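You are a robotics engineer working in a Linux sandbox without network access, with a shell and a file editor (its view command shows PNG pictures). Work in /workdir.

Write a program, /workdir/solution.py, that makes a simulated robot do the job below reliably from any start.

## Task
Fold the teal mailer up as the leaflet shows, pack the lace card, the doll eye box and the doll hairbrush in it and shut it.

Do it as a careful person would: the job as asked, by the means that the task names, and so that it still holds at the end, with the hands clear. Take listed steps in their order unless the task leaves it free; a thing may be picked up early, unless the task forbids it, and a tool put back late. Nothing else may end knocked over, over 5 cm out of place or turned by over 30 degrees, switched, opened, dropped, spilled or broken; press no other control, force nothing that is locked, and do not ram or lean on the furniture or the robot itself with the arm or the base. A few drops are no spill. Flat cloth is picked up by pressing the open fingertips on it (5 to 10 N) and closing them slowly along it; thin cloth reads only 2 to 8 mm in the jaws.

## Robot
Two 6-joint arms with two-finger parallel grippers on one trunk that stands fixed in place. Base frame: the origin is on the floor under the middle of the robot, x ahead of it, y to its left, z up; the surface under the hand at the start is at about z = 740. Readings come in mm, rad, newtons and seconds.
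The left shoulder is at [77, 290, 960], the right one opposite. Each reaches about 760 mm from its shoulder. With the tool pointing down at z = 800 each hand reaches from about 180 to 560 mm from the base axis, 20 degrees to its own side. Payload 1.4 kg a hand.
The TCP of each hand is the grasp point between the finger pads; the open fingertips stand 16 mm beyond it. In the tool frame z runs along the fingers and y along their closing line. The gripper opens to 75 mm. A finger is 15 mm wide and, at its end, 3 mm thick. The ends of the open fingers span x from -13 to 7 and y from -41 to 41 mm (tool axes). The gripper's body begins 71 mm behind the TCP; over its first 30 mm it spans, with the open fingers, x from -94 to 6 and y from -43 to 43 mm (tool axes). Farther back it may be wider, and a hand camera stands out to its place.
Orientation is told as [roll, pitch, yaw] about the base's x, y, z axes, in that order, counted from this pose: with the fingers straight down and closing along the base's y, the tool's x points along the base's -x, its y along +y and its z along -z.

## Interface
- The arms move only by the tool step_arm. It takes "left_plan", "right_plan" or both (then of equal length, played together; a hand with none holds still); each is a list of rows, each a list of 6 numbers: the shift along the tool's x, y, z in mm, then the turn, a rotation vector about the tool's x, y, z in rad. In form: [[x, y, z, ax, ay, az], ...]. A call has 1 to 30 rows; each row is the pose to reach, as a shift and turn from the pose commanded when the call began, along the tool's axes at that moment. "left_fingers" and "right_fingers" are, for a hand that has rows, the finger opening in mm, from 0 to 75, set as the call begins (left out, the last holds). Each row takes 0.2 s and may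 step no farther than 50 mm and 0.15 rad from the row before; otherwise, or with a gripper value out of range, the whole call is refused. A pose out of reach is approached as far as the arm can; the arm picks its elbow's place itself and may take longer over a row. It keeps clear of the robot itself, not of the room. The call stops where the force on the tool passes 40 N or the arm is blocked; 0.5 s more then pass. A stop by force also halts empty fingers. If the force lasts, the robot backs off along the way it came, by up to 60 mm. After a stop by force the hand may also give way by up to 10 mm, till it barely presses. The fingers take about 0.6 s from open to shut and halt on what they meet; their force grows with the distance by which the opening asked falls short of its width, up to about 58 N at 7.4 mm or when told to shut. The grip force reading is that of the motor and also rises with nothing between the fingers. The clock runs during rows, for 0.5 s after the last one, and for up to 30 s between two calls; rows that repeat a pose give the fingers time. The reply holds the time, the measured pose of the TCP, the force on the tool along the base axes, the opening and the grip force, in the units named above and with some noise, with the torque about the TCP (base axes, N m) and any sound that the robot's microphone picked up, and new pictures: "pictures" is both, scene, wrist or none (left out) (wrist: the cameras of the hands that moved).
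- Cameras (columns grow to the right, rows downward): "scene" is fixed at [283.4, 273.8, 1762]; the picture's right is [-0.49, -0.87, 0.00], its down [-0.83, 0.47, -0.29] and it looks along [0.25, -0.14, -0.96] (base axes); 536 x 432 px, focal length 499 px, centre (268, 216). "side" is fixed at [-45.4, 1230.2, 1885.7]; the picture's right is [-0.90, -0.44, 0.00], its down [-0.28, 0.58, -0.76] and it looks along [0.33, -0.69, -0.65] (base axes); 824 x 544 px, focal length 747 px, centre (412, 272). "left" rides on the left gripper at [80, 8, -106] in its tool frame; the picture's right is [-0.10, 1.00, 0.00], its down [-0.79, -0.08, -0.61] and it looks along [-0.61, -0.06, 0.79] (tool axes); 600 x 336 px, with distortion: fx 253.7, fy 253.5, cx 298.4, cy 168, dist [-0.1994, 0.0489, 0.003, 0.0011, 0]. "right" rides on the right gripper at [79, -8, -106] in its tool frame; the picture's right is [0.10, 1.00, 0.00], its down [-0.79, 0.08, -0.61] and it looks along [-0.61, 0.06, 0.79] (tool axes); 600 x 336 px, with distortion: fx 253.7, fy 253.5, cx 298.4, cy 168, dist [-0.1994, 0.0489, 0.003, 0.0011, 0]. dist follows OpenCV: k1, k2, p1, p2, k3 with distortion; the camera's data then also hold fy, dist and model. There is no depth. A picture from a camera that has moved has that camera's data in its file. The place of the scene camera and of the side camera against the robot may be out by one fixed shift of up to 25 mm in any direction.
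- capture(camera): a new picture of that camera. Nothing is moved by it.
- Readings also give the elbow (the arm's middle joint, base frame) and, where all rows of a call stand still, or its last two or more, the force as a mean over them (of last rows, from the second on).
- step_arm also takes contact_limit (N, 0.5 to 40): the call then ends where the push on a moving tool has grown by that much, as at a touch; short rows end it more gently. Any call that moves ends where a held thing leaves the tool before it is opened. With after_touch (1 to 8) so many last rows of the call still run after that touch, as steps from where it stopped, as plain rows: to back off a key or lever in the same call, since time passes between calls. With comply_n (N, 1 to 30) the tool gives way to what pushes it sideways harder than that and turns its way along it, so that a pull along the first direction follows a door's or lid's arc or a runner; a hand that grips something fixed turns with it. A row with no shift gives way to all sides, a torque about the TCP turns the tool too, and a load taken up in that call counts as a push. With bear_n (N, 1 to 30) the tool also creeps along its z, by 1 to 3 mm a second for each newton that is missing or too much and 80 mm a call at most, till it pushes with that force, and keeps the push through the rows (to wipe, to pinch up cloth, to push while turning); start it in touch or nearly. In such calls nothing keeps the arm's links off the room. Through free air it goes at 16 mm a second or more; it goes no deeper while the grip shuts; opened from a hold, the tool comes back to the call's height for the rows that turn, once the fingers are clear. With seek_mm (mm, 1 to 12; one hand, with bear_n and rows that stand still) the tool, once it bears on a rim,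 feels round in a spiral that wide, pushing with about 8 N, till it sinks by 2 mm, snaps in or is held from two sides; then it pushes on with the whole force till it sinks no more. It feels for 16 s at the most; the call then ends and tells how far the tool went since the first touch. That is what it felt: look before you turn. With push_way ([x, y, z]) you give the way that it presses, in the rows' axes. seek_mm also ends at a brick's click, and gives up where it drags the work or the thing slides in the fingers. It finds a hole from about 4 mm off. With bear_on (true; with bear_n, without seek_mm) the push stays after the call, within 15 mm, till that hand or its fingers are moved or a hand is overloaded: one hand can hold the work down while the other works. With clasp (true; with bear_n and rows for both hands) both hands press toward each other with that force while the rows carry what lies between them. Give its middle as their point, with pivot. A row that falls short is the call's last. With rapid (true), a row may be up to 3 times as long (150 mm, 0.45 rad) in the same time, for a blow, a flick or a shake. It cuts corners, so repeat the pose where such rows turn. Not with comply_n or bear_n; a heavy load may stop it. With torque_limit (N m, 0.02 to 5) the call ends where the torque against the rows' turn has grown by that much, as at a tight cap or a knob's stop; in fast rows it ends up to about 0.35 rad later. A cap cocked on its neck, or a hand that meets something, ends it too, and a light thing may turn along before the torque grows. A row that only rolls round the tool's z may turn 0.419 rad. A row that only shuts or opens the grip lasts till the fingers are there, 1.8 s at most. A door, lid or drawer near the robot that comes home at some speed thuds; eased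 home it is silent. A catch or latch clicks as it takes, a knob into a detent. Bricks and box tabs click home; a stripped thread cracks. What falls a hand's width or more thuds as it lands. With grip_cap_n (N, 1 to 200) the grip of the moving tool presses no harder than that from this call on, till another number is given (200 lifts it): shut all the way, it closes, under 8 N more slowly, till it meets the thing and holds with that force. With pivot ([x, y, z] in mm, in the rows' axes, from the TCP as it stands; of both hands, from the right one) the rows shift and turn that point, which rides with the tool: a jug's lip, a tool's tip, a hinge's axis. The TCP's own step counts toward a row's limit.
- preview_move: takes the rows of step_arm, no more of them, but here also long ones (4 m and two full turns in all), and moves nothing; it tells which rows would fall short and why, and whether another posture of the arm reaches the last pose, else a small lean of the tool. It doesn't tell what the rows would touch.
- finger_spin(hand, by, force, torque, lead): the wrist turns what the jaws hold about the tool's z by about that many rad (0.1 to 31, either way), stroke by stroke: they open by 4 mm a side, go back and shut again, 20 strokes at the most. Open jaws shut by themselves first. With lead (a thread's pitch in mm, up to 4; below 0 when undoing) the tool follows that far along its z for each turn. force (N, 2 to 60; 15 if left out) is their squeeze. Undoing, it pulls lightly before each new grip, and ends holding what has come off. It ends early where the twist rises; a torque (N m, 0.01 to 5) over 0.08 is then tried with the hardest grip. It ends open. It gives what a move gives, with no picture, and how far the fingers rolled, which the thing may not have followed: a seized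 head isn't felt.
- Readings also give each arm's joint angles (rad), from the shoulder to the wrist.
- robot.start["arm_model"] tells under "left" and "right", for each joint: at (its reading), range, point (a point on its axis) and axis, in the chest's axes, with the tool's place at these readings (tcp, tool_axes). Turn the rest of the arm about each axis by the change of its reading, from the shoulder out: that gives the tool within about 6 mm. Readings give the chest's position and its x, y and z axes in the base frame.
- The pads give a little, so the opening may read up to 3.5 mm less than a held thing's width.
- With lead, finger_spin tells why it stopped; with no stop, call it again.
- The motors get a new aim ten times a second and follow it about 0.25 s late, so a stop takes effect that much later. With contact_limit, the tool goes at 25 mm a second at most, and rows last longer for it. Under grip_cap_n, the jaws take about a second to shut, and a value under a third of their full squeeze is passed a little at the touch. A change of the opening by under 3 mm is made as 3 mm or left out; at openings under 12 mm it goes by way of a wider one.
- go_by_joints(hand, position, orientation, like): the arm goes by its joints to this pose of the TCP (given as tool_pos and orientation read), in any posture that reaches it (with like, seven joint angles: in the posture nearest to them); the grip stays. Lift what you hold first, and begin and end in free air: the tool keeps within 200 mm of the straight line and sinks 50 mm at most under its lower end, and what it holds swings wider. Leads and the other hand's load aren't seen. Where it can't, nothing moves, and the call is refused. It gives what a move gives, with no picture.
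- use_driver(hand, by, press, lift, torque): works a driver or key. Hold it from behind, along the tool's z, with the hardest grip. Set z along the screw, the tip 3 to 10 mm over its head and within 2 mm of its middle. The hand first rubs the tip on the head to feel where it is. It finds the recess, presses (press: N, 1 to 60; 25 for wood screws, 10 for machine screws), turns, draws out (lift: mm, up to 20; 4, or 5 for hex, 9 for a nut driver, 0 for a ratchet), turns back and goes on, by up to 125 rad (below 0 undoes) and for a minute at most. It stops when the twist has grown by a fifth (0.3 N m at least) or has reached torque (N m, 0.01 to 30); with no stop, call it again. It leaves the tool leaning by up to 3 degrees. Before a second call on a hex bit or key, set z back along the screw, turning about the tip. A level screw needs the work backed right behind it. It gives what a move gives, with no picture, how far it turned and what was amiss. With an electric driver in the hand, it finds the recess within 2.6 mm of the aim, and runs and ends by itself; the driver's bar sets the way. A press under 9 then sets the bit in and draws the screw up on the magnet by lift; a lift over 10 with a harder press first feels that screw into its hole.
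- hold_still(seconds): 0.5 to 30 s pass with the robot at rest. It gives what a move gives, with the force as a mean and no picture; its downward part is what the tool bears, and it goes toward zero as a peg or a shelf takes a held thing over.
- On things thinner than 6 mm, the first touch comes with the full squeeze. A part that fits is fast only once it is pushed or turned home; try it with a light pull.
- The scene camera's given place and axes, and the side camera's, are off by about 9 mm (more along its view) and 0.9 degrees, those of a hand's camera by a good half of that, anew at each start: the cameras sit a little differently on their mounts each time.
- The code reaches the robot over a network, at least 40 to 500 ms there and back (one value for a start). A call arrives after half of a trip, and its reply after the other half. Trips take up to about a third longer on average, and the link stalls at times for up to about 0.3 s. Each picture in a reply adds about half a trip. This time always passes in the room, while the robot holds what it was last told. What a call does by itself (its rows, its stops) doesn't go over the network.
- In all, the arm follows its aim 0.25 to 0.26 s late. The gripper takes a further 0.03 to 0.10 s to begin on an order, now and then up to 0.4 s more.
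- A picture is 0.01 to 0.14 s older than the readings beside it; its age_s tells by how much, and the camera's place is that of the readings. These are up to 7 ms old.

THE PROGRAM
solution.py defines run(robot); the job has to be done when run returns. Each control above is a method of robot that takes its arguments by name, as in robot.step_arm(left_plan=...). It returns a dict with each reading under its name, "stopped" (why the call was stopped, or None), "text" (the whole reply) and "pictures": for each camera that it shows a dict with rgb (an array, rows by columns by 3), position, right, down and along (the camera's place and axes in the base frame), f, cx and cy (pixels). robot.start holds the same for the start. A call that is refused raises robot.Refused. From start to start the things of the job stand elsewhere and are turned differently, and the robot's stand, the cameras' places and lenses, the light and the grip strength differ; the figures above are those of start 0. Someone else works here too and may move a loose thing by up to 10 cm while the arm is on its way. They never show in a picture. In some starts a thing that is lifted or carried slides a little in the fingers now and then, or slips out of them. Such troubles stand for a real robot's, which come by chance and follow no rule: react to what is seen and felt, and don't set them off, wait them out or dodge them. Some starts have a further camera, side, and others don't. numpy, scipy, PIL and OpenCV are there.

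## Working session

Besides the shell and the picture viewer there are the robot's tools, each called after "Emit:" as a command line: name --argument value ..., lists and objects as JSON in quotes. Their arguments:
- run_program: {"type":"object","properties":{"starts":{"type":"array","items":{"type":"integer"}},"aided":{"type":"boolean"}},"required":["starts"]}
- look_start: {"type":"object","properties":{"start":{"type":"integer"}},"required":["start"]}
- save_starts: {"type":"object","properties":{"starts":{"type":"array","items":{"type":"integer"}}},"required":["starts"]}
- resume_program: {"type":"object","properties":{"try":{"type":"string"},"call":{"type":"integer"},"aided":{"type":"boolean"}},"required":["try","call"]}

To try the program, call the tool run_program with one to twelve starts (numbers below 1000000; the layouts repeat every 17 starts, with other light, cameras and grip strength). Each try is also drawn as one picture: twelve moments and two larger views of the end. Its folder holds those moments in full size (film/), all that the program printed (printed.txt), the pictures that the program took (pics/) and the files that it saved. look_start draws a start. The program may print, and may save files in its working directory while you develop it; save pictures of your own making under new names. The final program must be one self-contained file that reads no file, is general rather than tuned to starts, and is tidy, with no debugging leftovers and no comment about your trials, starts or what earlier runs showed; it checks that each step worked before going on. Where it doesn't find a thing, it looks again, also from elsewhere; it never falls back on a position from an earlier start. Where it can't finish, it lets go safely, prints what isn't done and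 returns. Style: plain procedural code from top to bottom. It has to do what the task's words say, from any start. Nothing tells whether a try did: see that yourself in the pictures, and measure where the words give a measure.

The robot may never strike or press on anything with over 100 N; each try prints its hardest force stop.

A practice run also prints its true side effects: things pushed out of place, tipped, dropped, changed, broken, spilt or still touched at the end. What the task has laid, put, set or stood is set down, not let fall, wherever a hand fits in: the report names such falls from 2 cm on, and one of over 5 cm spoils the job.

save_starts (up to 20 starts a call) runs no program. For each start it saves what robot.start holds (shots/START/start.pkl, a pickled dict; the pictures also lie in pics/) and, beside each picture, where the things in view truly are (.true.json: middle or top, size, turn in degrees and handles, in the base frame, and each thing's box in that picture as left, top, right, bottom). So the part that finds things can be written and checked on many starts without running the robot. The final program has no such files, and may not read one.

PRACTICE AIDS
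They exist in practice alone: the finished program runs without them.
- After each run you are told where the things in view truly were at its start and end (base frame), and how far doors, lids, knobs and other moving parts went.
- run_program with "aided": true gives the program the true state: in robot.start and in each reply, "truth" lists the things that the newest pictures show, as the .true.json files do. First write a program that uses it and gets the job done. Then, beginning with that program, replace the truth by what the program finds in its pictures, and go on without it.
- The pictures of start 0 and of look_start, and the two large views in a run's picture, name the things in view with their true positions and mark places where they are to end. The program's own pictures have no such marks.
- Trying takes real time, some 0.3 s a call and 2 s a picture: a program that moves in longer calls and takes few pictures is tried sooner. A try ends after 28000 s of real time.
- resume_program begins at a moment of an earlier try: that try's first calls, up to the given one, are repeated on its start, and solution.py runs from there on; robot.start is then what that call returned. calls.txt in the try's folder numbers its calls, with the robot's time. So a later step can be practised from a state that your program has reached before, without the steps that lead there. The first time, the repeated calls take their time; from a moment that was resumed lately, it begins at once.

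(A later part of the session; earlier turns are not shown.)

```bash
cd /workdir && cat src/g_fold.py src/h_walls.py src/i_sides.py src/k_lid.py
```

```text
# ---------------------------------------------------------------- working on the mailer

def spot(u, v, z):
    """A point given in the mailer's frame."""
    return apply(on_table(*S.mailer.place), [u, v, z])


def way(u, v, z=0.0):
    """A direction given in the mailer's frame."""
    return on_table(*S.mailer.place)[:3, :3] @ vec(u, v, z)


def bearing(degrees):
    """A level direction, counted from the mailer's u toward its v."""
    return way(np.cos(np.radians(degrees)), np.sin(np.radians(degrees)))


def aimed(heading, lean, camera):
    """The tool's axes for fingers that lean toward one bearing with the camera toward another."""
    return attitude(leaning(bearing(heading), lean), bearing(camera))


def slanted(along, across, camera):
    """The tool's axes for fingers that lean by so many degrees toward the mailer's u and v."""
    return attitude(way(*np.tan(np.radians([along, across])), -1), bearing(camera))


def resting(R, point, opening=0.0):
    """The pose in which the middle of the fingertips is over a point and their lowest corner as high as it."""
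    corners = vec([(x, y, 0) for x in (-6.8, 6.7) for y in (-opening / 2 - 3.3, opening / 2 + 3.3)]) @ R.T
    return tip_at(R, point - UP * corners[:, 2].min())


def raised(pose, shift):
    return frame(pose[:3, :3], pose[:3, 3] + shift)


def on_panel(name, angles, point):
    """Where a point of the flat blank gets to with some folds at other angles."""
    return apply(panel_poses(SimpleNamespace(place=S.mailer.place, angles={**S.mailer.angles, **angles}))[name], point)


def press_down(hand, R, point, opening=0.0, force=12.0):
    """Sets the fingertips on a point and leaves them pressing there."""
    pose = resting(R, point, opening)
    travel(hand, raised(pose, 28 * UP), opening)
    follow(hand, [raised(pose, 6 * UP)], step=8)
    follow(hand, [pose, pose], step=2, push=[0 * UP, -force * UP])


def lift_off(hand, height=28):
    pose = tip_at(S.arms[hand].goal[:3, :3], fingertip(hand))
    follow(hand, [pose, raised(pose, height * UP)], step=12)


def drag(hand, point, R, goal, force=6.0):
    """Slides the blank to a place, under the open fingertips of one hand."""
    press_down(hand, R, point, opening=75, force=force)
    start, pose = S.mailer.place, S.arms[hand].goal
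    count = int(max(np.hypot(*(goal - start)[:2]) / 8, abs(goal[2] - start[2]) / 0.03)) + 2
    moves = [on_table(*place) @ inverse(on_table(*start)) for place in np.linspace(start, goal, count)[1:]]
    along = unit(apply(moves[-1], point) - point)
    follow(hand, [pose] + [move @ pose for move in moves], step=12, push=force * (0.6 * along - UP), rest=2)
    S.mailer.place = vec(goal)
    follow(hand, [S.arms[hand].goal], push=-force * UP)
    lift_off(hand)


def panel_at(name, angle):
    """A panel's pose with its own fold at another angle."""
    return panel_poses(SimpleNamespace(place=S.mailer.place, angles={**S.mailer.angles, name: angle}))[name]


def sweep(hand, name, point, attitudes, angles, pushes, most):
    """Leads the fingertips round a crease with a point of its panel; forces are along the flat blank's axes."""
    poses = [panel_at(name, angle) for angle in angles]
    guide(hand, [tip_at(attitudes(angle), apply(M, point)) for angle, M in zip(angles, poses)], [M[:3, :3] for M in poses], pushes, most)
    S.mailer.angles[name] = angles[-1]


def rub_up(hand, name, point, attitudes, end):
    """Raises a flap by friction: shut fingers, set down beside a point of its edge, bear on it and carry it round its crease."""
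    panel, start = PANELS[name], S.mailer.angles[name]
    outward = np.cross(UP, panel.axis)
    angles = np.linspace(start, end, 2 + int((end - start) / 7))
    poses = [panel_at(name, angle) for angle in angles]
    edge, out = apply(poses[0], (*point, 0)), way(*outward)

    def at(place, angle=start):
        return resting(attitudes(angle), place + 3.3 * out - (edge[2] - TABLE) * UP)

    travel(hand, at(edge + 11 * out + 28 * UP), 0)
    follow(hand, [at(edge + 10 * out + 7 * UP)], step=10)
    firm = np.interp(angles, (0, 60, 90), (8, 8, 8) if start < 4 else (5.5, 2, 1))
    follow(hand, [at(edge + 7 * out), at(edge), at(edge)], step=2, push=[-UP, -1.5 * UP, -firm[0] * out - 1.5 * UP])
    guide(hand, [at(apply(M, (*point, 0)), angle) for angle, M in zip(angles[1:], poses[1:])], [M[:3, :3] for M in poses[1:]],
          [1.5 * UP - f * outward for f in firm[1:]], abs(panel.axis) + 2.5 * UP)
    S.mailer.angles[name] = end


def let_go(hand, shift):
    follow(hand, [raised(true_pose(hand), 0 * UP), raised(S.arms[hand].goal, shift)], step=10)


def bear(hand, *forces):
    """Presses with one force after the other, from wherever the fingertips have got to."""
    for force in forces:
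        follow(hand, [tip_at(S.arms[hand].goal[:3, :3], fingertip(hand))], step=8, push=force)


def stand_by(*hands):
    """Takes hands to where they are out of the way and their cameras see the mailer."""
    for hand in hands:
        s = SIDES[hand]
        travel(hand, tip_at(slanted(0, -25 * s, 90 * s), spot(-10, 160 * s, 190)), 75)


def turned(pose, point, rotation):
    """A pose turned about a point by a rotation vector."""
    R = turn(rotation)
    return frame(R, point - R @ point) @ pose


def pinch_poses(name, point, R, span, angles):
    """Poses of a hand with one fingertip beside a flap's edge and the other on its crease, as it tilts about that."""
    axis = way(*PANELS[name].axis)
    out = np.cross(UP, axis)
    middle = spot(*point, 0) - out * (span / 2 - 1.5)
    start = turned(resting(R, middle, span + 5), middle + out * span / 2, -axis * CARD / span)
    return [turned(start, middle - out * (span / 2 + 3) + CARD * UP, axis * np.radians(angle)) for angle in angles]


def pinch_up(hand, name, point, R, end, span):
    """Raises a flat flap: pinches it between its edge and its crease and tilts the hand. Tells whether the pinch held."""
    poses = pinch_poses(name, point, R, span, np.r_[0, 0.3, np.linspace(6, end, 8), 0.62 * end])
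    travel(hand, raised(poses[0], 28 * UP), span + 5)
    follow(hand, [raised(poses[0], 6 * UP)], step=8)
    settle(hand)
    follow(hand, poses[:2], step=2, push=[0 * UP, -15 * UP])
    follow(hand, poses[1:2], push=-15 * UP, fingers=0, rest=8, grip_cap_n=9)
    follow(hand, poses[2:-1], step=14, push=-13 * UP)
    held = S.reply[hand + "_grip_width"] > span - 14
    rep(hand,'w%s'%S.reply[hand+'_grip_width'],(hand,))
    follow(hand, poses[-1:], step=14, push=-8 * UP)
    follow(hand, poses[-1:], push=-8 * UP, fingers=75, rest=1, grip_cap_n=200)
    follow(hand, [poses[-1], raised(poses[-1], -30 * poses[-1][:3, 2])], step=12)
    S.mailer.angles[name] = (0.57 * end - 7) * held
    return held
# ---------------------------------------------------------------- the front and back walls

def crease_flaps():
    pinch_up("right", "right inner", (0, -248.2), aimed(0, 20, 180), 48, 70)
    stand_by("right")
    pinch_up("left", "front", (-133.8, 50), aimed(0, 0, 90), 42, 70)
    pinch_up("left", "left inner", (0, 248.2), aimed(0, 0, 180), 55, 70)
    pinch_up("left", "left wing", (205, 149.9), aimed(0, 28, 180), 60, 64)
    stand_by("left")


def lift_back_wall():
    R = aimed(-75, 60, 180)
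    travel("left", tip_at(R, spot(178, 165, 30)), 0)
    follow("left", [tip_at(R, spot(178, 160, 6))], step=8)
    follow("left", [tip_at(R, spot(180, 125, 5)), tip_at(R, spot(182, 98, 5))], step=6, push=way(0, -1))
    angles = (2, 4, 7, 10, 14, 18, 23, 28, 34, 40, 47, 54, 61, 68, 75, 82, 89, 96, 103)
    sweep("left", "back", (182, 96, 5), lambda a: R, angles, [(0, -1, np.interp(a, (0, 20, 100), (1.5, 2.5, 1.5))) for a in angles], (2, 2, 4))
    rep('left','lifted')
    follow("left", [tip_at(R, apply(panel_at("back", a), (182, 98, 5))) for a in range(96, 30, -8)], step=12)
    S.mailer.angles["back"] = 45


def bend_back_wall():
    def attitude_at(angle):
        return aimed(-72, np.interp(angle, (30, 45, 90, 110, 130, 150), (68, 72, 76, 76, 68, 56)), 180)

    def pose_at(angle, point):
        return tip_at(attitude_at(angle), apply(panel_at("back", angle), point))

    point = (146, 72, -6)
    follow("left", [pose_at(30, (165, 95, -5)), pose_at(32, point)], step=8)
    angles = range(40, 113, 8)
    sweep("left", "back", point, attitude_at, angles, [(0, 0, min((a - 40) / 20, 1.6)) for a in angles], (1, 2, 4))
    sweep("left", "back", point, attitude_at, [114], (-2.5, 0, 1.8), (0.5, 1, 4)); rep('left',120)
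    held = S.arms["right"].goal
    follow("right", [held, raised(held, way(-10, -25, 12)), raised(held, way(-30, -200, 30))], step=25)
    stand_by("right")
    sweep("left", "back", point, attitude_at, [122, 129, 135, 140, 144],
          [(-2.5, 0, 2), (-2.5, 0, 2.5), (-2.5, 0, 3), (-3, 0, 5), (-4, 0, 7)], (0.5, 1, 2)); rep('left',144)
    for f in (11, 13, 15): bear("left", way(-0.05 * f, 0, -f)); rep('left',f)
    S.arms["left"].extra = np.zeros(3)
    sweep("left", "back", point, attitude_at, [138, 128, 116, 104, 92], [(-2.5, 0, 3), (-2, 0, 1.3), (-1.5, 0, 1), (-1, 0, 0.5), (0, 0, 0)], (0.5, 0.5, 0.5))
    follow("left", [pose_at(65, point), raised(pose_at(65, point), way(10, 100, 0))], step=15)
    S.mailer.angles["back"] = 80


def fold_back_wall():
    press_down("right", aimed(30, 37, 275), spot(-20, 57, CARD), force=13); rep('right','holder')
    lift_back_wall(); sync('lifted',('scene','side','left'))
    bend_back_wall()


def fold_front_wall():
    def attitude_at(angle):
        return slanted(np.interp(angle, (45, 90, 148), (0, 20, 36)), -np.interp(angle, (45, 90, 148), (18, 30, 40)), 270)

    press_down("right", aimed(70, 28, 272), spot(33, 42, CARD), force=13); rep('right','holder')
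    rub_up("left", "front", (-133.8, 60), attitude_at, 88); rep('left','rubbed')
    S.arms["left"].extra = np.zeros(3)
    point = (-119, 60, -4)
    sweep("left", "front", point, attitude_at, [95, 105, 115, 125, 132, 138, 143, 148, 150], np.outer([2.5] * 4 + [3.5, 5, 8, 11, 14], UP), (1, 1, 2)); rep('left',150,('side','scene'))
    follow("left", [tip_at(attitude_at(a), apply(panel_at("front", a), point)) for a in range(135, 64, -10)], step=10)
    follow("left", [tip_at(attitude_at(65), spot(-100, 65, 95))], step=15)
    S.mailer.angles["front"] = 80
    lift_off("right")
# ---------------------------------------------------------------- the ears and the side walls

def rolled(side, outer, bend):
    """The pose of an inner wall with the outer wall at one angle and the two creases above it bent by another in all."""
    top = np.interp(bend, (20, 40, 125, 180), (0, 8, 11, 90))
    angles = {f"{side} outer": outer, f"{side} top": top, f"{side} inner": bend - top}
    return panel_poses(SimpleNamespace(place=S.mailer.place, angles={**S.mailer.angles, **angles}))[f"{side} inner"], angles


def side_pose(side, outer, bend, lean, opening, reach, u=-12, pitch=27):
    """The pose of a hand whose inner fingertip bears on an inner wall, reach mm from its end."""
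    s, M = SIDES[side], rolled(side, outer, bend)[0]
    R = turn(way(0, -np.radians(pitch * np.interp(lean, (20, 54), (1, 0))))) @ aimed(-90 * s, lean, 180)
    if outer + bend < 46:
        point = apply(M, (u, 248.2 * s, 0)) + reach * leaning(bearing(-90 * s), 44) - 4 * UP
    else:
        point = apply(M, (u, (248.2 - reach) * s, np.interp(bend, (90, 150), (-3.5, 0))))
    return tip_at(R, point + R[:, 1] * np.sign(R[:, 1] @ way(0, s, -1)) * opening / 2)


def raising_steps(side):
    """(outer, bend, lean, opening, reach) on the way from under an inner wall to astride the upright side."""
    rest = S.mailer.angles[f"{side} inner"]
    reach = np.clip((70 * np.sin(np.radians(rest)) - 7) / np.sin(np.radians(46)), 10, 22)
    rows = [(0, rest, 54, 0), (4, rest + 4, 54, 0), (9, rest + 8, 54, 0), (15, rest + 11, 54, 0), (22, rest + 14, 54, 0), (30, 40, 54, 0),
            (38, 43, 52, 0), (46, 45, 50, 0), (54, 46, 47, 0), (62, 47, 43, 0), (70, 48, 38, 0), (77, 49, 33, 0), (84, 50, 28, 0), (90, 53, 22, 0),
            (90, 62, 14, 0), (90, 72, 7, 0), (90, 74, 7, 18), (90, 75, 7, 36), (90, 76, 7, 54), (90, 77, 7, 70)]
    return [(*row, reach) for row in rows] + [(90, 88, 6, 70, 16), (90, 99, 5, 68, 14), (90, 110, 4, 63, 12)]


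def ear_pull(hand, opening, height, v=95):
    return resting(slanted(0, -12 * SIDES[hand], 90 * SIDES[hand]), spot(0, v * SIDES[hand], height), opening)


def hold_floor(hand):
    """Presses the floor down, out of the way of the other hand at work on its own side."""
    if hand == "left":
        press_down(hand, aimed(-40, 17, 171), spot(-19, 27, CARD))
    else:
        press_down(hand, aimed(45, 20, 194), spot(-8, -29, CARD))


EAR_SLANTS = {"front": vec([(25, -44, 88), (32, -46, 135), (-12, -36, 97)]), "back": vec([(-14, -52, 178), (10, -44, 214), (35, -42, 248)])}


def fold_ear(side, wall):
    s, name = SIDES[side], f"{side} {wall} ear"
    point = (73.5 if wall == "back" else -73.5, s * 136.5, -4)

    def attitude_at(angle):
        return slanted(*[np.interp(angle, (10, 85, 165), column) for column in (EAR_SLANTS[wall] * (1, s, s)).T])

    def pose_at(angle):
        return tip_at(attitude_at(angle), apply(panel_at(name, angle), point) + UP * np.interp(angle, (-45, -10), (8, 0)))

    travel(side, raised(pose_at(-50), 22 * UP), 0)
    follow(side, [pose_at(-40), pose_at(-22)], step=8)
    angles = (-8, 4, 16, 30, 48, 68, 90, 110, 128, 144, 156, 165)
    sweep(side, name, point, attitude_at, angles[:4], [(0, 0, np.interp(a, (0, 100, 165), (0.6, 1, 2.4))) for a in angles[:4]], (1, 1, 2.5))
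    rep(side,name,('scene','side'))
    sweep(side, name, point, attitude_at, angles[4:], [(0, 0, np.interp(a, (0, 100, 165), (0.6, 1, 2.4))) for a in angles[4:]], (1, 1, 2.5))
    rep(side,name,('scene','side'))
    follow(side, [pose_at(a) for a in (150, 130, 110, 90, 70)], step=12)
    S.mailer.angles[name] = 88


def lead_side(side, steps, push, most):
    for outer, bend, lean, opening, reach in steps:
        guide(side, [side_pose(side, outer, bend, lean, opening, reach)], rolled(side, outer, bend)[0][:3, :3], push, most, fingers=opening)
        S.mailer.angles.update(rolled(side, outer, bend)[1])


def raise_side(side):
    steps = raising_steps(side)
    first = side_pose(side, *steps[0])
    start = tip_at(first[:3, :3], spot(-12, 262 * SIDES[side], 5))
    travel(side, raised(start, 28 * UP), 0)
    follow(side, [start, first], step=6)
    lead_side(side, steps[1:], (0, 0, 1.7), (1, 3, 3))


def pull_walls_up(hand, force=10):
    """Presses on the top edges of both ears of the hand's own side and draws them together, which stands their walls up."""
    travel(hand, ear_pull(hand, 75, 100), 75)
    follow(hand, [ear_pull(hand, 75, 79)], step=8)
    follow(hand, [ear_pull(hand, 75, 73)] * 2, step=3, push=[0 * UP, -3 * UP])
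    for t in np.r_[np.linspace(0.1, 1, 10), 1]:
        guide(hand, [ear_pull(hand, 75 - 40 * t, 73 - 10 * t, 95)], np.eye(3), -(4 + 12 * t) * UP, (3, 3, 0), fingers=75 - 40 * t)
    rep(hand,'pulled',('scene','side'))
    S.mailer.angles.update(front=86, back=86)


def release_ears(hand):
    """Swings the ears under the fingertips back in before it leaves them."""
    for v in (95, 91, 87, 84, 84):
        guide(hand, [ear_pull(hand, 35, 62, v)], np.eye(3), way(0, -1.5 * SIDES[hand], -8), (3, 3, 0))
        rep(hand,'in %d'%v,('scene','side'))
    lift_off(hand, 40)


PALM = vec(8, 0, -68)


def astride(side, v, z, roll=0.0):
    """The pose of a hand astride a side wall; a roll (degrees) about its palm takes the fingertips outward."""
    pose = tip_at(slanted(33, 0, 180), spot(14, v * SIDES[side], z))
    return turned(pose, apply(pose, PALM), way(np.radians(roll) * SIDES[side], 0))


def latch_side(side):
    """Closes the fingers on a side's two walls and presses its top down with the palm. Tells whether the tabs clicked."""
    arm, S.clicks = S.arms[side], 0
    for step in ((90, 120, 3, 57, 12, -4, 29), (90, 130, 2, 51, 12, 4, 31), (90, 140, 1, 45, 12, 12, 33)):
        guide(side, [side_pose(side, *step)], rolled(side, *step[:2])[0][:3, :3], (0, 0, 1.5), (2, 3, 4), fingers=step[3])
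    guide(side, [astride(side, 79, 30), astride(side, 81, 25)], np.eye(3), -UP, (2, 2, 3))
    rep(side,'astride',('side','scene'))
    follow(side, [astride(side, 94, 20)], step=3, fingers=9.5, rest=10, push=-2 * UP, grip_cap_n=25)
    arm.contact = PALM
    for force, roll, opening in ((10, 0, None), (16, 4, None), (16, 4, 13), (20, 4, None), (22, 4, None), (26, 4, None)):
        if force > 22 and S.clicks >= 2:
            break
        follow(side, [astride(side, 94.5, max(fingertip(side)[2] - TABLE, 11), roll)], fingers=opening, push=-force * UP, rest=3)
        rep(side,f'{force} w{S.reply[side+"_grip_width"]} g{S.reply[side+"_grip_force"]}',('side','scene'))
    follow(side, [astride(side, 94.5, 14)], grip_cap_n=200)
    arm.contact = TIP
    follow(side, [astride(side, 94.5, 16)], fingers=26)
    follow(side, [astride(side, 94.5, 16), raised(astride(side, 94.5, 92), way(-36, 0))], step=12)
    S.mailer.angles.update(rolled(side, 90, 180)[1])
    return S.clicks >= 2
# ---------------------------------------------------------------- the lid

def wall_grip(hand):
    return tip_at(slanted(38, 0, 180), spot(-27, 94.5 * SIDES[hand], 57))


def hold_side(hand):
    """Takes hold of the hand's own side wall near the front and presses the mailer down by it."""
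    pose = wall_grip(hand)
    travel(hand, raised(pose, way(-20, 0, 40)), 34)
    follow(hand, [pose], step=8)
    settle(hand)
    follow(hand, [pose], fingers=0, rest=6, grip_cap_n=30)
    follow(hand, [pose], push=-8 * UP)
    return 5 < S.reply[hand + "_grip_width"] < 13


def leave_side(hand):
    pose = wall_grip(hand)
    follow(hand, [pose])
    follow(hand, [pose], fingers=34, rest=2, grip_cap_n=200)
    follow(hand, [raised(pose, way(-22, 0, 45))], step=10)


def tuck_grip(angle, back=0.0, slant=20):
    """The pose of the right hand on the tuck's right end, or so far back from it."""
    pointing = vec(-np.sin(np.radians(slant)), np.cos(np.radians(slant)), 0)
    return panel_at("tuck", angle) @ tip_at(attitude(pointing, vec(-1, 0, 0)), vec(287, -57, CARD / 2) - back * pointing)


def wing_pose(side, angle, margin):
    """The pose and opening of a hand with its front fingertip on a wing and the other so far behind the lid."""
    s = SIDES[side]
    point = apply(panel_at(f"{side} wing", angle), (200, 137 * s, -1.7))
    back = panel_poses(S.mailer)["lid"]
    R = attitude(back[:3, :3] @ vec(-0.5, -0.87 * s, 0), back[:3, 0])
    opening = np.clip((point - back[:3, 3]) @ back[:3, 2] - 1.7 + margin, 10, 75)
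    return tip_at(R, point - back[:3, 2] * (opening / 2 + 1.7)), opening
```

```bash
cd /workdir && cat src/d_vision.py src/d_vision2.py dev/harness.py dev/off.py; cat tmp/d21.py; cat mk.sh
```

```text
# ---------------------------------------------------------------- seeing

# A finger's edges as its camera sees them (tool frame, y from the finger's inner face).
FINGER_CORNERS = vec([[9.32, 2.24, 8.31], [9.34, 7.37, -20.41], [9.78, 21.58, -48.43],
                      [10.83, -0.86, 12.37], [-2.44, -1.52, 10.53], [-43.19, 0.97, -34.16]])


def project(picture, camera, points):
    local = (np.asarray(points, float) - camera[:3, 3]) @ camera[:3, :3]
    depth = np.maximum(local[..., 2], 1e-3)
    x, y = np.clip(local[..., 0] / depth, -9, 9), np.clip(local[..., 1] / depth, -9, 9)
    if "dist" in picture:
        k1, k2, p1, p2, k3 = picture["dist"]
        r = x * x + y * y
        grow = 1 + r * (k1 + r * (k2 + r * k3))
        x, y = x * grow + 2 * p1 * x * y + p2 * (r + 2 * x * x), y * grow + p1 * (r + 2 * y * y) + 2 * p2 * x * y
    return np.stack([picture["f"] * x + picture["cx"], picture.get("fy", picture["f"]) * y + picture["cy"]], -1)


def take_view(name):
    """A new picture, with what is known of its camera's place."""
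    view = SimpleNamespace(name=name, picture=call("capture", camera=name)["pictures"][name])
    rgb = view.picture["rgb"].astype(np.float32)
    view.teal, view.bright = (rgb[..., 1] + rgb[..., 2]) / 2 - rgb[..., 0], rgb[..., 1]
    if name in HANDS:
        arm = S.arms[name]
        view.q, view.way, view.opening = arm.q.copy(), arm.way.copy(), S.reply[name + "_grip_width"]
        view.torques = weight_torques(arm, arm.q)
        view.camera = true_pose(name) @ true_mount(arm)
    else:
        view.camera = S.fixed_cameras.setdefault(name, camera_pose(view.picture))
    return view


def from_above(view, image, corner, size, z=TABLE, pitch=2.0):
    """An image of the view laid on a level plane; its rows run along x and its columns along y from the corner."""
    x, y = np.meshgrid(*[corner[i] + np.arange(0, size[i], pitch) for i in (0, 1)], indexing="ij")
    pixels = project(view.picture, view.camera, np.stack([x, y, np.full_like(x, z)], -1)).astype(np.float32)
    return cv2.remap(image, pixels[..., 0], pixels[..., 1], cv2.INTER_LINEAR)


def profiles(image, pixels, normals, reach):
    offsets = np.arange(-reach - 5, reach + 5.01, 0.5)
    at = pixels[:, None] + offsets[None, :, None] * normals[:, None]
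    return offsets, map_coordinates(image, [at[..., 1], at[..., 0]], order=1, cval=np.nan)


def step_place(offsets, values, best):
    """The middle of the fall in each profile around its sample number best + 10."""
    falls, rows, near = np.nan_to_num(values[:, :-2] - values[:, 2:]), np.arange(len(best)), np.arange(-4, 5)
    weights = np.clip(falls[rows[:, None], best[:, None] + 9 + near], 0, None)
    weights = np.clip(weights - 0.3 * weights.max(1, keepdims=True), 0, None)
    return offsets[best + 10] + 0.5 * (weights @ near) / (weights.sum(1) + 1e-9)


def picture_normals(view, camera, points, tangents, outward):
    pixels = project(view.picture, camera, points)
    along = unit(project(view.picture, camera, points + 0.3 * tangents) - pixels)
    normals = np.c_[along[:, 1], -along[:, 0]]
    return pixels, normals * np.sign(((project(view.picture, camera, points + 0.3 * outward) - pixels) * normals).sum(1))[:, None]


def find_rims(view, camera, mailer, reach):
    """Where the mailer's silhouette lies in a picture, within reach pixels of where the model has it."""
    poses, eye = panel_poses(mailer), camera[:3, 3]
    stack = vec(list(poses.values()))[RIM_PANEL]
    R, origin = stack[:, :3, :3], stack[:, :3, 3]
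    flat = RIM_POINT + UP * CARD * (((eye - origin) * R[:, :, 2]).sum(1) > CARD / 2)[:, None]
    points, outward = np.einsum("nij,nj->ni", R, flat) + origin, np.einsum("nij,nj->ni", R, RIM_NORMAL)
    tangents, sight = np.cross(outward, R[:, :, 2]), points - eye
    across = unit(np.cross(tangents, sight))
    across *= np.sign((across * outward).sum(1))[:, None]
    pixel = np.linalg.norm(sight, axis=1, keepdims=True) / view.picture["f"]
    keep = (ray_hits(poses, eye, points - 0.3 * outward).min(1) > 0.985) & (unit(sight) @ camera[:3, 2] > 0.47)
    keep &= abs((unit(sight) * R[:, :, 2]).sum(1)) > 0.12
    for gap in (1.0, 3.5):
        keep &= np.isinf(ray_hits(poses, eye, points + across * pixel * gap).min(1))
    pixels, normals = picture_normals(view, camera, points[keep], tangents[keep], outward[keep])
    offsets, teal = profiles(view.teal, pixels, normals, reach)
    bright = np.nan_to_num(profiles(view.bright, pixels, normals, reach)[1])
    fall = np.nan_to_num(teal[:, :-4] - teal[:, 4:], nan=-1)[:, 8:-8]
    inner, outer = teal[:, 5:-15], teal[:, 20:]
    fall[~((bright[:, 20:] > 62) & (outer < 0.45 * inner) & (inner > 0.22 * bright[:, 5:-15]))] = -1
    best = (fall / (1 + (offsets[10:-10] / (2 * reach)) ** 2)).argmax(1)
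    found = fall[np.arange(len(best)), best] > 9
    seen = pixels + step_place(offsets, teal, best)[:, None] * normals
    return SimpleNamespace(panel=RIM_PANEL[keep][found], flat=flat[keep][found], seen=seen[found], normals=normals[found],
                           expected=RIM_PANEL[keep])


def rim_misses(view, camera, poses, rims):
    stack = poses[rims.panel]
    points = np.einsum("nij,nj->ni", stack[:, :3, :3], rims.flat) + stack[:, :3, 3]
    return ((project(view.picture, camera, points) - rims.seen) * rims.normals).sum(1)


def fit_pose(pose, find, misses, spread, reaches):
    """Refines a camera's pose by edges; gives it with the information (inverse covariance) that the edges hold."""
    x, information, good = np.zeros(6), np.zeros((6, 6)), 0
    for reach in reaches:
        edges = find(pose @ nudge(x), reach)
        if len(edges.seen) < 12:
            return pose, np.zeros((6, 6)), 0
        for _ in range(4):
            r, Jm = jacobian(lambda y: misses(pose @ nudge(y), edges), x, spread * 1e-3)
            weights = 1 / (1 + (r / (reach / 7)) ** 2) / (reach / 4) ** 2
            information = Jm.T @ (Jm * weights[:, None])
            x = x - np.linalg.solve(information + np.diag(spread ** -2.0), Jm.T @ (weights * r) + x / spread ** 2)
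        good = int((abs(r) < 0.6).sum())
    return pose @ nudge(x), information, good


def locate_camera(view, mailer, spread, reaches):
    poses = vec(list(panel_poses(mailer).values()))
    return fit_pose(view.camera, lambda camera, reach: find_rims(view, camera, mailer, reach),
                    lambda camera, rims: rim_misses(view, camera, poses, rims), spread, reaches)


def find_fingers(view, mount, reach):
    """Where the fingers' edges lie in a hand's picture, within reach pixels of where this mount has them."""
    lines = [(0, 1, 8, (0, 1, 0)), (1, 2, 8, (0, 1, 0)), (0, 3, 1, (0, 0, 1))]
    if view.opening > 20:
        lines += [(3, 4, 3, (0, -1, 0)), (4, 5, 8, (0, -1, 0))]
    rows = []
    for a, b, count, outward in lines:
        along = FINGER_CORNERS[b] - FINGER_CORNERS[a]
        for t in np.linspace(0, 1, count + 2)[1:-1]:
            rows += [vec([FINGER_CORNERS[a] + t * along + (0, view.opening / 2, 0), unit(along), outward]) * (1, s, 1) for s in (-1, 1)]
    points, tangents, outward = vec(rows).transpose(1, 0, 2)
    pixels, normals = picture_normals(view, mount, points, tangents, outward)
    offsets, bright = profiles(view.bright, pixels, normals, reach)
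    level = np.log(np.nan_to_num(bright) + 25)
    rise = np.where(bright[:, 6:-14] < 75, (level[:, 4:] - level[:, :-4])[:, 8:-8], 0)
    best = rise.argmax(1)
    found = rise[np.arange(len(best)), best] > 0.3
    seen = pixels + step_place(offsets, -bright, best)[:, None] * normals
    return SimpleNamespace(points=points[found], seen=seen[found], normals=normals[found])


def locate_mount(view):
    arm = S.arms[view.name]
    return fit_pose(true_mount(arm), lambda mount, reach: find_fingers(view, mount, reach),
                    lambda mount, e: ((project(view.picture, mount, e.points) - e.seen) * e.normals).sum(1),
                    ARM_SPREAD[24:], (20, 12, 6, 3, 3))


def search_blank(views):
    """The place (x, y, yaw) at which the flat blank best covers the teal on the table, and the share covered."""
    corner, size, pitch = vec(-150, -800), (1400, 1600), 5.0
    teal = sum(from_above(v, (v.teal > 0.25 * v.bright + 4).astype(np.float32), corner, size, pitch=pitch) for v in views)
    score, best = np.where(teal > 0.5, 1.0, -0.15).astype(np.float32), (-np.inf, None)
    for yaw in np.radians(np.arange(-180, 180, 3)):
        shape = np.zeros((141, 141), np.float32)
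        for panel in PANELS.values():
            cells = (panel.outline @ turn([0, 0, yaw])[:2, :2].T / pitch + 70)[:, ::-1]
            cv2.fillPoly(shape, [np.round(cells).astype(np.int32)], 1.0)
        rim = cv2.dilate(shape, np.ones((9, 9))) - shape
        _, value, _, (column, row) = cv2.minMaxLoc(cv2.matchTemplate(score, shape - rim, cv2.TM_CCORR) / shape.sum())
        if value > best[0]:
            best = value, vec(*(corner + pitch * (vec(row, column) + 70)), yaw)
    return best[1], best[0]


# ---------------------------------------------------------------- calibrating

STAND_SPREAD = vec(6, 6, 15, 0.02, 0.02, 0.01)
FIXED_SPREAD = vec(18, 18, 25, 0.016, 0.016, 0.016)
POSE_NOISE = vec(0.3, 0.3, 0.3, 0.0012, 0.0012, 0.0012)


def whitener(information, noise):
    """A matrix that scales a pose's miss to unit spread, given the edges' information and the model's own noise."""
    covariance = np.linalg.inv(information + np.diag((300 * noise) ** -2.0)) + np.diag(noise ** 2)
    return np.linalg.cholesky(np.linalg.inv(covariance)).T


def add_sighting(view, wide):
    """Keeps where a hand's camera stood against the flat blank and against its own fingers."""
    spread = vec(12, 12, 12, 0.04, 0.04, 0.04) if wide else vec(5, 5, 5, 0.015, 0.015, 0.015)
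    camera, information, good = locate_camera(view, S.mailer, spread, (36, 24, 14, 8, 4, 3, 3) if wide else (16, 8, 4, 3, 3))
    mount, mount_information, mount_good = locate_mount(view)
    if good < 60:
        return False
    S.sightings.append(SimpleNamespace(
        hand=view.name, q=view.q, way=view.way, torques=view.torques, stay=len(S.stays) - 1,
        camera=inverse(on_table(*S.mailer.place)) @ camera, white=whitener(information, POSE_NOISE),
        mount=mount, mount_white=whitener(mount_information * (mount_good > 20), 5 * POSE_NOISE)))
    return True


def calibrate():
    """Fits both arms' errors, the stand's and the blank's places to all sightings so far."""
    def misses(x, sighting):
        arm = S.arms[sighting.hand]
        errors, stand, place = x[:30], x[30:36], x[36:]
        mount = arm.mount @ nudge(errors[24:])
        tool = base_pose(arm, errors, stand) @ forward(arm, link_angles(errors, sighting.q, sighting.way, sighting.torques))[0]
        return np.r_[sighting.white @ twist_of(inverse(on_table(*place) @ sighting.camera) @ tool @ mount),
                     sighting.mount_white @ twist_of(inverse(sighting.mount) @ mount)]

    x = np.r_[S.arms["left"].errors, S.arms["right"].errors, S.stand, np.ravel(S.stays)]
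    guess = np.r_[ARM_GUESS, ARM_GUESS, np.zeros(6), np.ravel(S.stays)]
    spread = np.r_[ARM_SPREAD, ARM_SPREAD, STAND_SPREAD, [40, 40, 0.2] * len(S.stays)]
    for _ in range(3):
        normal, slope, sizes = np.diag(spread ** -2.0), (x - guess) / spread ** 2, []
        for sighting in S.sightings:
            used = np.r_[30 * HANDS.index(sighting.hand) + np.arange(30), 60:66, 66 + 3 * sighting.stay + np.arange(3)]
            r, Jm = jacobian(lambda y: misses(y, sighting), x[used], spread[used] * 1e-3)
            weights = np.repeat([1 / (1 + (part ** 2).sum() / 40) for part in (r[:6], r[6:])], 6)
            normal[np.ix_(used, used)] += Jm.T @ (Jm * weights[:, None])
            slope[used] += Jm.T @ (weights * r)
            sizes.append((np.linalg.norm(r[:6]), np.linalg.norm(r[6:])))
        x = x - np.linalg.solve(normal, slope)
    S.arms["left"].errors, S.arms["right"].errors, S.stand = x[:30], x[30:60], x[60:66]
    S.stays = list(x[66:].reshape(-1, 3))
    S.mailer.place = S.stays[-1].copy()
    return vec(sizes)


# ---------------------------------------------------------------- following the mailer

VIEW_SPREAD = {True: vec(0.6, 0.6, 0.6, 0.002, 0.002, 0.002), False: vec(1.5, 1.5, 1.5, 0.0015, 0.0015, 0.0015)}


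def fit_mailer(views, shift, folds, reaches):
    """Fits the mailer's place (off by about shift mm) and these folds (name: degrees of doubt) to its silhouette."""
    names, count = list(folds), 3 + len(folds)
    guess = np.r_[S.mailer.place, [S.mailer.angles[n] for n in names], np.zeros(6 * len(views))]
    spread = np.r_[shift, shift, shift / 150, list(folds.values()), np.ravel([VIEW_SPREAD[v.name in HANDS] for v in views])]

    def shaped(x):
        return SimpleNamespace(place=x[:3], angles={**S.mailer.angles, **dict(zip(names, x[3:count]))})

    x = guess.copy()
    for reach in reaches:
        rims = [find_rims(v, v.camera @ nudge(x[count + 6 * i:][:6]), shaped(x), reach) for i, v in enumerate(views)]
        for _ in range(3):
            steps = spread * 1e-3
            poses = [vec(list(panel_poses(shaped(x + np.eye(len(x))[k] * steps[k] * (k < count))).values())) for k in range(count + 1)]
            normal, slope, good = np.diag(spread ** -2.0), (x - guess) / spread ** 2, np.zeros(len(PANELS))
            for i, (view, edges) in enumerate(zip(views, rims)):
                own = np.arange(6) + count + 6 * i
                r, camera_part = jacobian(lambda y: rim_misses(view, view.camera @ nudge(y), poses[-1], edges), x[own], steps[own])
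                camera = view.camera @ nudge(x[own])
                Jm = np.column_stack([(rim_misses(view, camera, poses[k], edges) - r) / steps[k] for k in range(count)] + [camera_part])
                weights, used = 1 / (1 + (r / (reach / 7)) ** 2) / (reach / 3) ** 2, np.r_[:count, own]
                normal[np.ix_(used, used)] += Jm.T @ (Jm * weights[:, None])
                slope[used] += Jm.T @ (weights * r)
                good += np.bincount(edges.panel[abs(r) < 1], minlength=len(PANELS))
            x = x - np.linalg.solve(normal, slope)
    S.mailer = shaped(x)
    return dict(zip(PANELS, good)), np.sqrt(np.diag(np.linalg.inv(normal)))[:count]
# ---- development harness (not part of the final program)
import pickle, os, time, json
np.set_printoptions(precision=1, suppress=True, linewidth=200)
LOG=[]; NCALL=[0]; TRUTH={}
_call=call
def call(name,**a):
    r=_call(name,**a); NCALL[0]+=1
    for t in r.get('truth',[]): TRUTH[t['name'].replace('teal mailer ','')]=dict(t,n=NCALL[0])
    if r.get('stopped'): print('STOPPED',NCALL[0],r['stopped'])
    for l in r['text'].split('\n'):
        if 'out of reach' in l: print('  REACH',NCALL[0],l[:6],l[55:200])
        if any(w in l.lower() for w in('sound','click','thud','heard')): print('  SOUND',NCALL[0],l)
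    LOG.append(dict(n=NCALL[0],name=name,r={k:v for k,v in r.items() if k!='pictures'},true={h:true_pose(h) for h in HANDS},q={h:S.arms[h].q.copy() for h in HANDS},aim={h:S.arms[h].aim.copy() for h in HANDS},goal={h:getattr(S.arms[h],'goal',None) for h in HANDS}))
    return r
_take=take_view; VIEWS=[]
def take_view(name):
    v=_take(name); v.n=NCALL[0]; v.truth={k:t for k,t in TRUTH.items() if t['n']==NCALL[0]}
    import copy
    w=copy.copy(v); del w.teal,w.bright; w.mailer=copy.deepcopy(getattr(S,'mailer',None)); w.hands={h:true_pose(h) for h in HANDS}; w.qs={h:S.arms[h].q.copy() for h in HANDS}; w.openings={h:S.reply[h+'_grip_width'] for h in HANDS}; VIEWS.append(w); return v
def checkpoint(name):
    call('hold_still',seconds=0.5)
    d={k:v for k,v in vars(S).items() if k!='robot'}
    pickle.dump((d,NCALL[0]),open(f'ck_{name}.pkl','wb')); print('CHECKPOINT',name,'call',NCALL[0],'t',S.reply['time_s'])
def restore(robot,run,name):
    import glob
    d,n=pickle.load(open(glob.glob(f'/workdir/runs/{run:03d}_*/ck_{name}.pkl')[0],'rb')); vars(S).update(d); S.robot=robot; NCALL[0]=n
    for a in S.arms.values(): a.push=getattr(a,'push',np.zeros(3)); a.extra=getattr(a,'extra',np.zeros(3)); a.contact=getattr(a,'contact',TIP)
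    if abs(robot.start['time_s']-S.reply['time_s'])>.3: print('TIME MISMATCH',robot.start['time_s'],S.reply['time_s'])
    print('resumed; off by',[np.abs(vec(robot.start[h+'_tool_pos'])-S.reply[h+'_tool_pos']).max().round(2) for h in HANDS])
def angles(cams=('scene',),only=None):
    n0=NCALL[0]
    for c in cams: take_view(c)
    m=TRUTH.get('teal mailer',{})
    return f"[{NCALL[0]}] {m.get('centre')} {m.get('yaw')} tilt {m.get('tilt')} "+' '.join(f"{k}={t['now']:.0f}" for k,t in sorted(TRUTH.items()) if 'now' in t and t['n']>n0 and abs(t['now'])>.5)
def dump(): pickle.dump(dict(log=LOG,views=VIEWS,S={k:v for k,v in vars(S).items() if k!='robot'}),open('log.pkl','wb'))
def run(robot):
    t=time.time()
    try: main(robot)
    finally: dump(); print('real',round(time.time()-t),'cpu',round(time.process_time()))
def tname(k): return k.replace(' wall top',' top').replace(' wall','').replace('lid wing','wing').replace('tuck flap','tuck')
def note(label,cams=('scene',)):
    n0=NCALL[0]; views=[take_view(c) for c in cams]
    m=TRUTH.get('teal mailer',{}); A={tname(k):t['now'] for k,t in TRUTH.items() if 'now' in t and t['n']>n0}
    short=lambda k:''.join(w[0].upper() for w in k.split()[:-1])+k.split()[-1]
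    print(f"{label} [{NCALL[0]}] {m.get('centre')} {m.get('yaw',0)+90:.0f} t{m.get('tilt')}",' '.join(f"{short(k)}={a:.{int(k in('front','back'))}f}" for k,a in sorted(A.items()) if abs(a)>1.5),'F',*[np.round(S.reply[h+'_contact_force']).astype(int) for h in HANDS])
    return views
def sync(label,cams=('scene','left','right'),shift=4):
    views=note(label,cams)
    S.mailer.angles.update({tname(k):t['now'] for k,t in TRUTH.items() if 'now' in t and tname(k) in FOLDS})
    m=TRUTH['teal mailer']; S.mailer.place=vec(m['centre'][0]-2.5,m['centre'][1]+4,np.radians(m['yaw']+90))
    good,sd=fit_mailer([v for v in views if v.name in HANDS],1.5,{},(8,4,3))
    print('   fit',S.mailer.place[:2],round(np.degrees(S.mailer.place[2]),1),int(sum(good.values())),sd[:2])
def here(h): return apply(inverse(on_table(*S.mailer.place)),fingertip(h))
I=lambda x:' '.join(f'{v:.0f}' for v in x)
def rep(h,s,c=('side',)): note(f'{s} push {I(S.arms[h].push)}|tip {I(here(h))}|lag {I(apply(S.arms[h].goal,TIP)-fingertip(h))}',c)
# offline access to the program's code
import sys; sys.path.insert(0,'/workdir/dev')
from util import load,wr,grid,proj,rect
import pickle,glob,copy,time
for _f in sorted(glob.glob('/workdir/src/*.py')): exec(compile(open(_f).read(),_f,'exec'))
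np.set_printoptions(precision=1, suppress=True, linewidth=200)
def nominal():
    d=pickle.load(open('/workdir/shots/0/start.pkl','rb'))
    S.stand=np.zeros(6); S.arms={h:make_arm(d,h) for h in HANDS}; S.obstacles=[]; S.reply=d
    for h in HANDS: S.arms[h].q=posture(h,PARKED[h]); S.arms[h].goal=PARKED[h]
def check(hand,pose,opening,angles=None,label='',skip=(),mate=None):
    """prints reach margin and clearances of a pose"""
    if angles: S.mailer.angles.update(angles)
    arm=S.arms[hand]; q=posture(hand,pose)
    if q is None: print(label,'UNREACHABLE',pose[:3,3],pose[:3,2]*10); return None
    arm.q=q; arm.opening=opening; m,r=arm_balls(hand,q,opening); n=len(HAND_BALLS); body=np.r_[~FINGERTIP,np.ones(len(r)-n,bool)]
    g=panel_gaps(vec(list(panel_poses(S.mailer).values())),m[body],r[body]).min(1); names=list(PANELS)
    o=[i for i in np.argsort(g) if names[i] not in skip][:2]
    mm,mr=arm_balls(other(hand),S.arms[other(hand)].q,S.arms[other(hand)].opening)
    mg=np.minimum(q-arm.limits[:,0],arm.limits[:,1]-q)
    print(label,'q',np.degrees(q).round().astype(int),'lim %d'%np.degrees(mg.min()),'table %d'%(m[body,2]-r[body]-TABLE).min(),'plat %d'%box_gaps(PLATFORM,m[:-3],r[:-3]).min(),'mate %d'%(cdist(m,mm)-r[:,None]-mr).min(),' '.join('%s %d'%(names[i],g[i]) for i in o),'ymin %d'%(m[:n+3,1]-r[:n+3]).min() if hand=='right' else '')
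    return q
def held(name,angles,point,pointing,side):
    m=SimpleNamespace(place=S.mailer.place,angles={**S.mailer.angles,**angles})
    return panel_poses(m)[name]@frame(attitude(vec(pointing),vec(side)),point)
def stats(hand,pose,opening):
    arm=S.arms[hand]; q=posture(hand,pose)
    if q is None: return None
    m,r=arm_balls(hand,q,opening); n=len(HAND_BALLS); body=np.r_[HAND_BALLS[:,2]<-35,np.ones(len(r)-n,bool)]
    return np.degrees(np.minimum(q-arm.limits[:,0],arm.limits[:,1]-q).min()),(m[body,2]-r[body]-TABLE).min(),box_gaps(PLATFORM,m[:-3],r[:-3]).min()
def search(LB,spots,idx,n=3,hand='right',heads=range(30,121,15),leans=(25,38,50,57)):
  for u,v in spots:
    res=[]
    for hd in heads:
     for lean in leans:
      for c in range(0,360,30):
        pose=resting(aimed(hd,lean,c),spot(u,v,CARD)); st=stats(hand,pose,0)
        if st is None or st[0]<15 or st[1]<12 or st[2]<35: continue
        m,r=arm_balls(hand,posture(hand,pose),0); keep=np.r_[~FINGERTIP,np.ones(len(r)-len(FINGERTIP),bool)]
        g=min(panel_gaps(P,m[keep],r[keep])[idx].min() for P,_ in LB); g2=min((cdist(m,lm)-r[:,None]-lr).min() for _,(lm,lr) in LB)
        res.append((int(min(g,g2-5)),u,v,hd,lean,c,np.round(st),int(g),int(g2)))
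    res.sort(key=lambda r:-r[0]); [print(r) for r in res[:n]]
def shot(hand,pose,op=0): return (vec(list(panel_poses(S.mailer).values())),arm_balls(hand,posture(hand,pose),op))
def gaps(shots,skip={}):
    """shots: list of (angles, {hand:(pose,opening)}); returns dict of worst gaps"""
    out={}
    def put(k,v): out[k]=min(out.get(k,999),v)
    names=list(PANELS)
    for ang,hands in shots:
        P=vec(list(panel_poses(SimpleNamespace(place=S.mailer.place,angles={**S.mailer.angles,**ang})).values())); B={}
        G={}
        for h,(pose,op,*push) in hands.items():
            arm=S.arms[h]; key=(h,pose.tobytes(),op)
            if key not in CACHE:
                q=posture(h,pose); CACHE[key]=None if q is None else (q,arm_balls(h,q,op))
                if q is not None: arm.q=q
            if CACHE[key] is None: put(h+' reach',-99); continue
            q,(m,r)=CACHE[key]; B[h]=(m,r); n=len(HAND_BALLS); aim=q
            if push:
                M,ax,pt=forward(arm,q); aim=q+np.cross(ax,apply(M,TIP)-pt)@push[0]/1000/STIFFNESS
                ma,ra=arm_balls(h,aim,op); put(h+' plat aim',box_gaps(PLATFORM,ma[:-3],ra[:-3]).min()-20); put(h+' lim aim',np.degrees(np.minimum(aim-arm.limits[:,0],arm.limits[:,1]-aim).min())+5)
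            G[h]=guarded_balls(h,aim)
            put(h+' lim',np.degrees(np.minimum(q-arm.limits[:,0],arm.limits[:,1]-q).min()))
            body=np.r_[HAND_BALLS[:,2]<-35,np.ones(len(r)-n,bool)]
            put(h+' table',(m[body,2]-r[body]-TABLE).min()); put(h+' plat',box_gaps(PLATFORM,m[:-3],r[:-3]).min()-20)
            g=panel_gaps(P,m,r)
            for i,nm in enumerate(names): put(h+':'+nm,(g[i][body].min()+5 if nm in skip.get(h,()) else g[i].min()))
        if len(B)==2: put('guard',balls_gap(G['left'],G['right'])+5); put('mate',(cdist(B['left'][0],B['right'][0])-B['left'][1][:,None]-B['right'][1]).min())
    return out
CACHE={}
def worst(g,n=5): return ' '.join('%s %d;'%(k,v) for k,v in sorted(g.items(),key=lambda kv:kv[1])[:n])
def climb(f,x,step,n=300,seed=0,lo=None,hi=None):
    rnd=np.random.default_rng(seed); x=vec(x); step=vec(step)
    def sc(x):
        v=vec(list(f(x).values())); return -4*np.log(np.exp(-np.clip(v,-99,200)/4).sum())
    b=sc(x)
    for i in range(n):
        y=x+step*rnd.normal(size=len(x))*(rnd.random(len(x))<.4)*(1-.7*i/n)
        if lo is not None: y=np.clip(y,lo,hi)
        s=sc(y)
        if s>b: x,b=y,s
    CACHE.clear(); return x,b
exec(open('/workdir/dev/off.py').read())
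nominal(); S.mailer=make_mailer(392,100,0); print(np.degrees(S.arms['left'].limits).T)
A=S.mailer.angles; A.update(front=88,back=88)
for s in SIDES: A.update({f'{s} {k}':90 for k in('front ear','back ear','outer','top','inner')})
A['left wing']=21
for h in HANDS: check(h,wall_grip(h),10,label='hold '+h,skip=[f'{h} {k}' for k in('front ear','back ear','outer','top','inner')])
check('left',wall_grip('left'),10,label='hold')
for sl in (0,20,40,60):
  for cam in (-1,1):
    for a in (0,65,130):
        pointing=vec(-np.sin(np.radians(sl)),np.cos(np.radians(sl)),0)
        pose=panel_at('tuck',a)@tip_at(attitude(pointing,vec(cam,0,0)),vec(287,-57,CARD/2))
        check('right',pose,4,{'tuck':a},label=f'sl {sl} cam {cam} a {a}',skip=['tuck'])
A['tuck']=65
for side in ('right','left'):
    check(other(side),wall_grip(other(side)),10,label='hold',skip=[f'{other(side)} {k}' for k in('front ear','back ear','outer','top','inner')])
    for a,m in ((-20,99),(0,99),(45,99),(90,25),(130,8),(165,0)):
        p,o=wing_pose(side,a,m); check(side,p,o,{side+' wing':a},label=f'{side} wing {a} o {o:.0f}')
    A[side+' wing']=88
#!/bin/bash
cd /workdir; cat src/*.py dev/harness.py "$@" > solution.py; python3 -m py_compile solution.py
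```

```bash
cd /workdir; cat dev/e15.py dev/e9.py dev/e11.py; cat dev/show.py dev/cr.py; ls runs | tail -5; ls runs/048_start5 runs/048_start5/pics | head -60
```

```text
def main(robot):
    restore(robot,46,'raised')
    print(latch_side('right')); lift_off('left',90); stand_by('left','right'); sync('sides'); checkpoint('sides')
def main(robot):
    restore(robot,12,'placed')
    crease_flaps(); sync('creased'); checkpoint('creased')
    fold_back_wall(); stand_by('left','right'); sync('back')
    checkpoint('back')
    drag('left',spot(-12,0,CARD),aimed(0,10,90),vec(382,100,0),12); stand_by('left','right'); sync('dragged')
    checkpoint('dragged')
    fold_front_wall(); stand_by('left','right'); sync('front')
    checkpoint('front')
def main(robot):
    restore(robot,32,'front')
    hold_floor('left'); rep('left','holder')
    fold_ear('right','front'); fold_ear('right','back'); lift_off('left'); stand_by('right','left'); sync('right ears'); checkpoint('rears')
    hold_floor('right'); rep('right','holder')
    fold_ear('left','front'); fold_ear('left','back'); lift_off('right'); stand_by('left','right'); sync('left ears'); checkpoint('ears')
import sys; sys.path.insert(0,'/workdir/dev')
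from util import *
if __name__=='__main__':
    # show.py run cols scale crop(x0,y0,x1,y1|-) n | lo-hi[:cam] ...
    V=load(sys.argv[1])['views']; cols=int(sys.argv[2]); sc=float(sys.argv[3]); crop=sys.argv[4]; ims=[]
    for a in sys.argv[5:]:
        r=a.split(':'); lo,hi=map(int,(r[0].split('-')*2)[:2])
        for v in V:
            if lo<=v.n<=hi and (len(r)<2 or v.name in r[1]):
                im=v.picture['rgb']
                if v.name in('left','right'): im=im[::-1,::-1]
                if crop!='-': x0,y0,x1,y1=map(int,crop.split(',')); im=im[y0:y1,x0:x1]
                im=cv2.resize(im,None,fx=sc,fy=sc,interpolation=cv2.INTER_CUBIC if sc>1 else cv2.INTER_AREA); im=(255*(im/255)**.8).astype(np.uint8)
                cv2.putText(im,f'{v.n} {v.name}',(3,14),0,.5,(255,255,0),1); ims.append(im)
    wr('a',grid(ims,cols))
import sys; sys.path.insert(0,'/workdir/dev')
from util import *
crops(sys.argv[1],[int(x) for x in sys.argv[2:]])
044_start5
045_start5
046_start5
047_start5
048_start5
runs/048_start5:
calls.txt
ck_sides.pkl
film
film.png
log.pkl
pics
printed.txt
solution.py

runs/048_start5/pics:
575_side.json
575_side.png
576_scene.json
576_scene.png
580_side.json
580_side.png
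581_scene.json
581_scene.png
583_side.json
583_side.png
584_scene.json
584_scene.png
586_side.json
586_side.png
587_scene.json
587_scene.png
589_side.json
589_side.png
590_scene.json
590_scene.png
592_side.json
592_side.png
593_scene.json
593_scene.png
595_side.json
595_side.png
596_scene.json
596_scene.png
603_scene.json
603_scene.png
604_left.json
604_left.png
605_right.json
605_right.png
```

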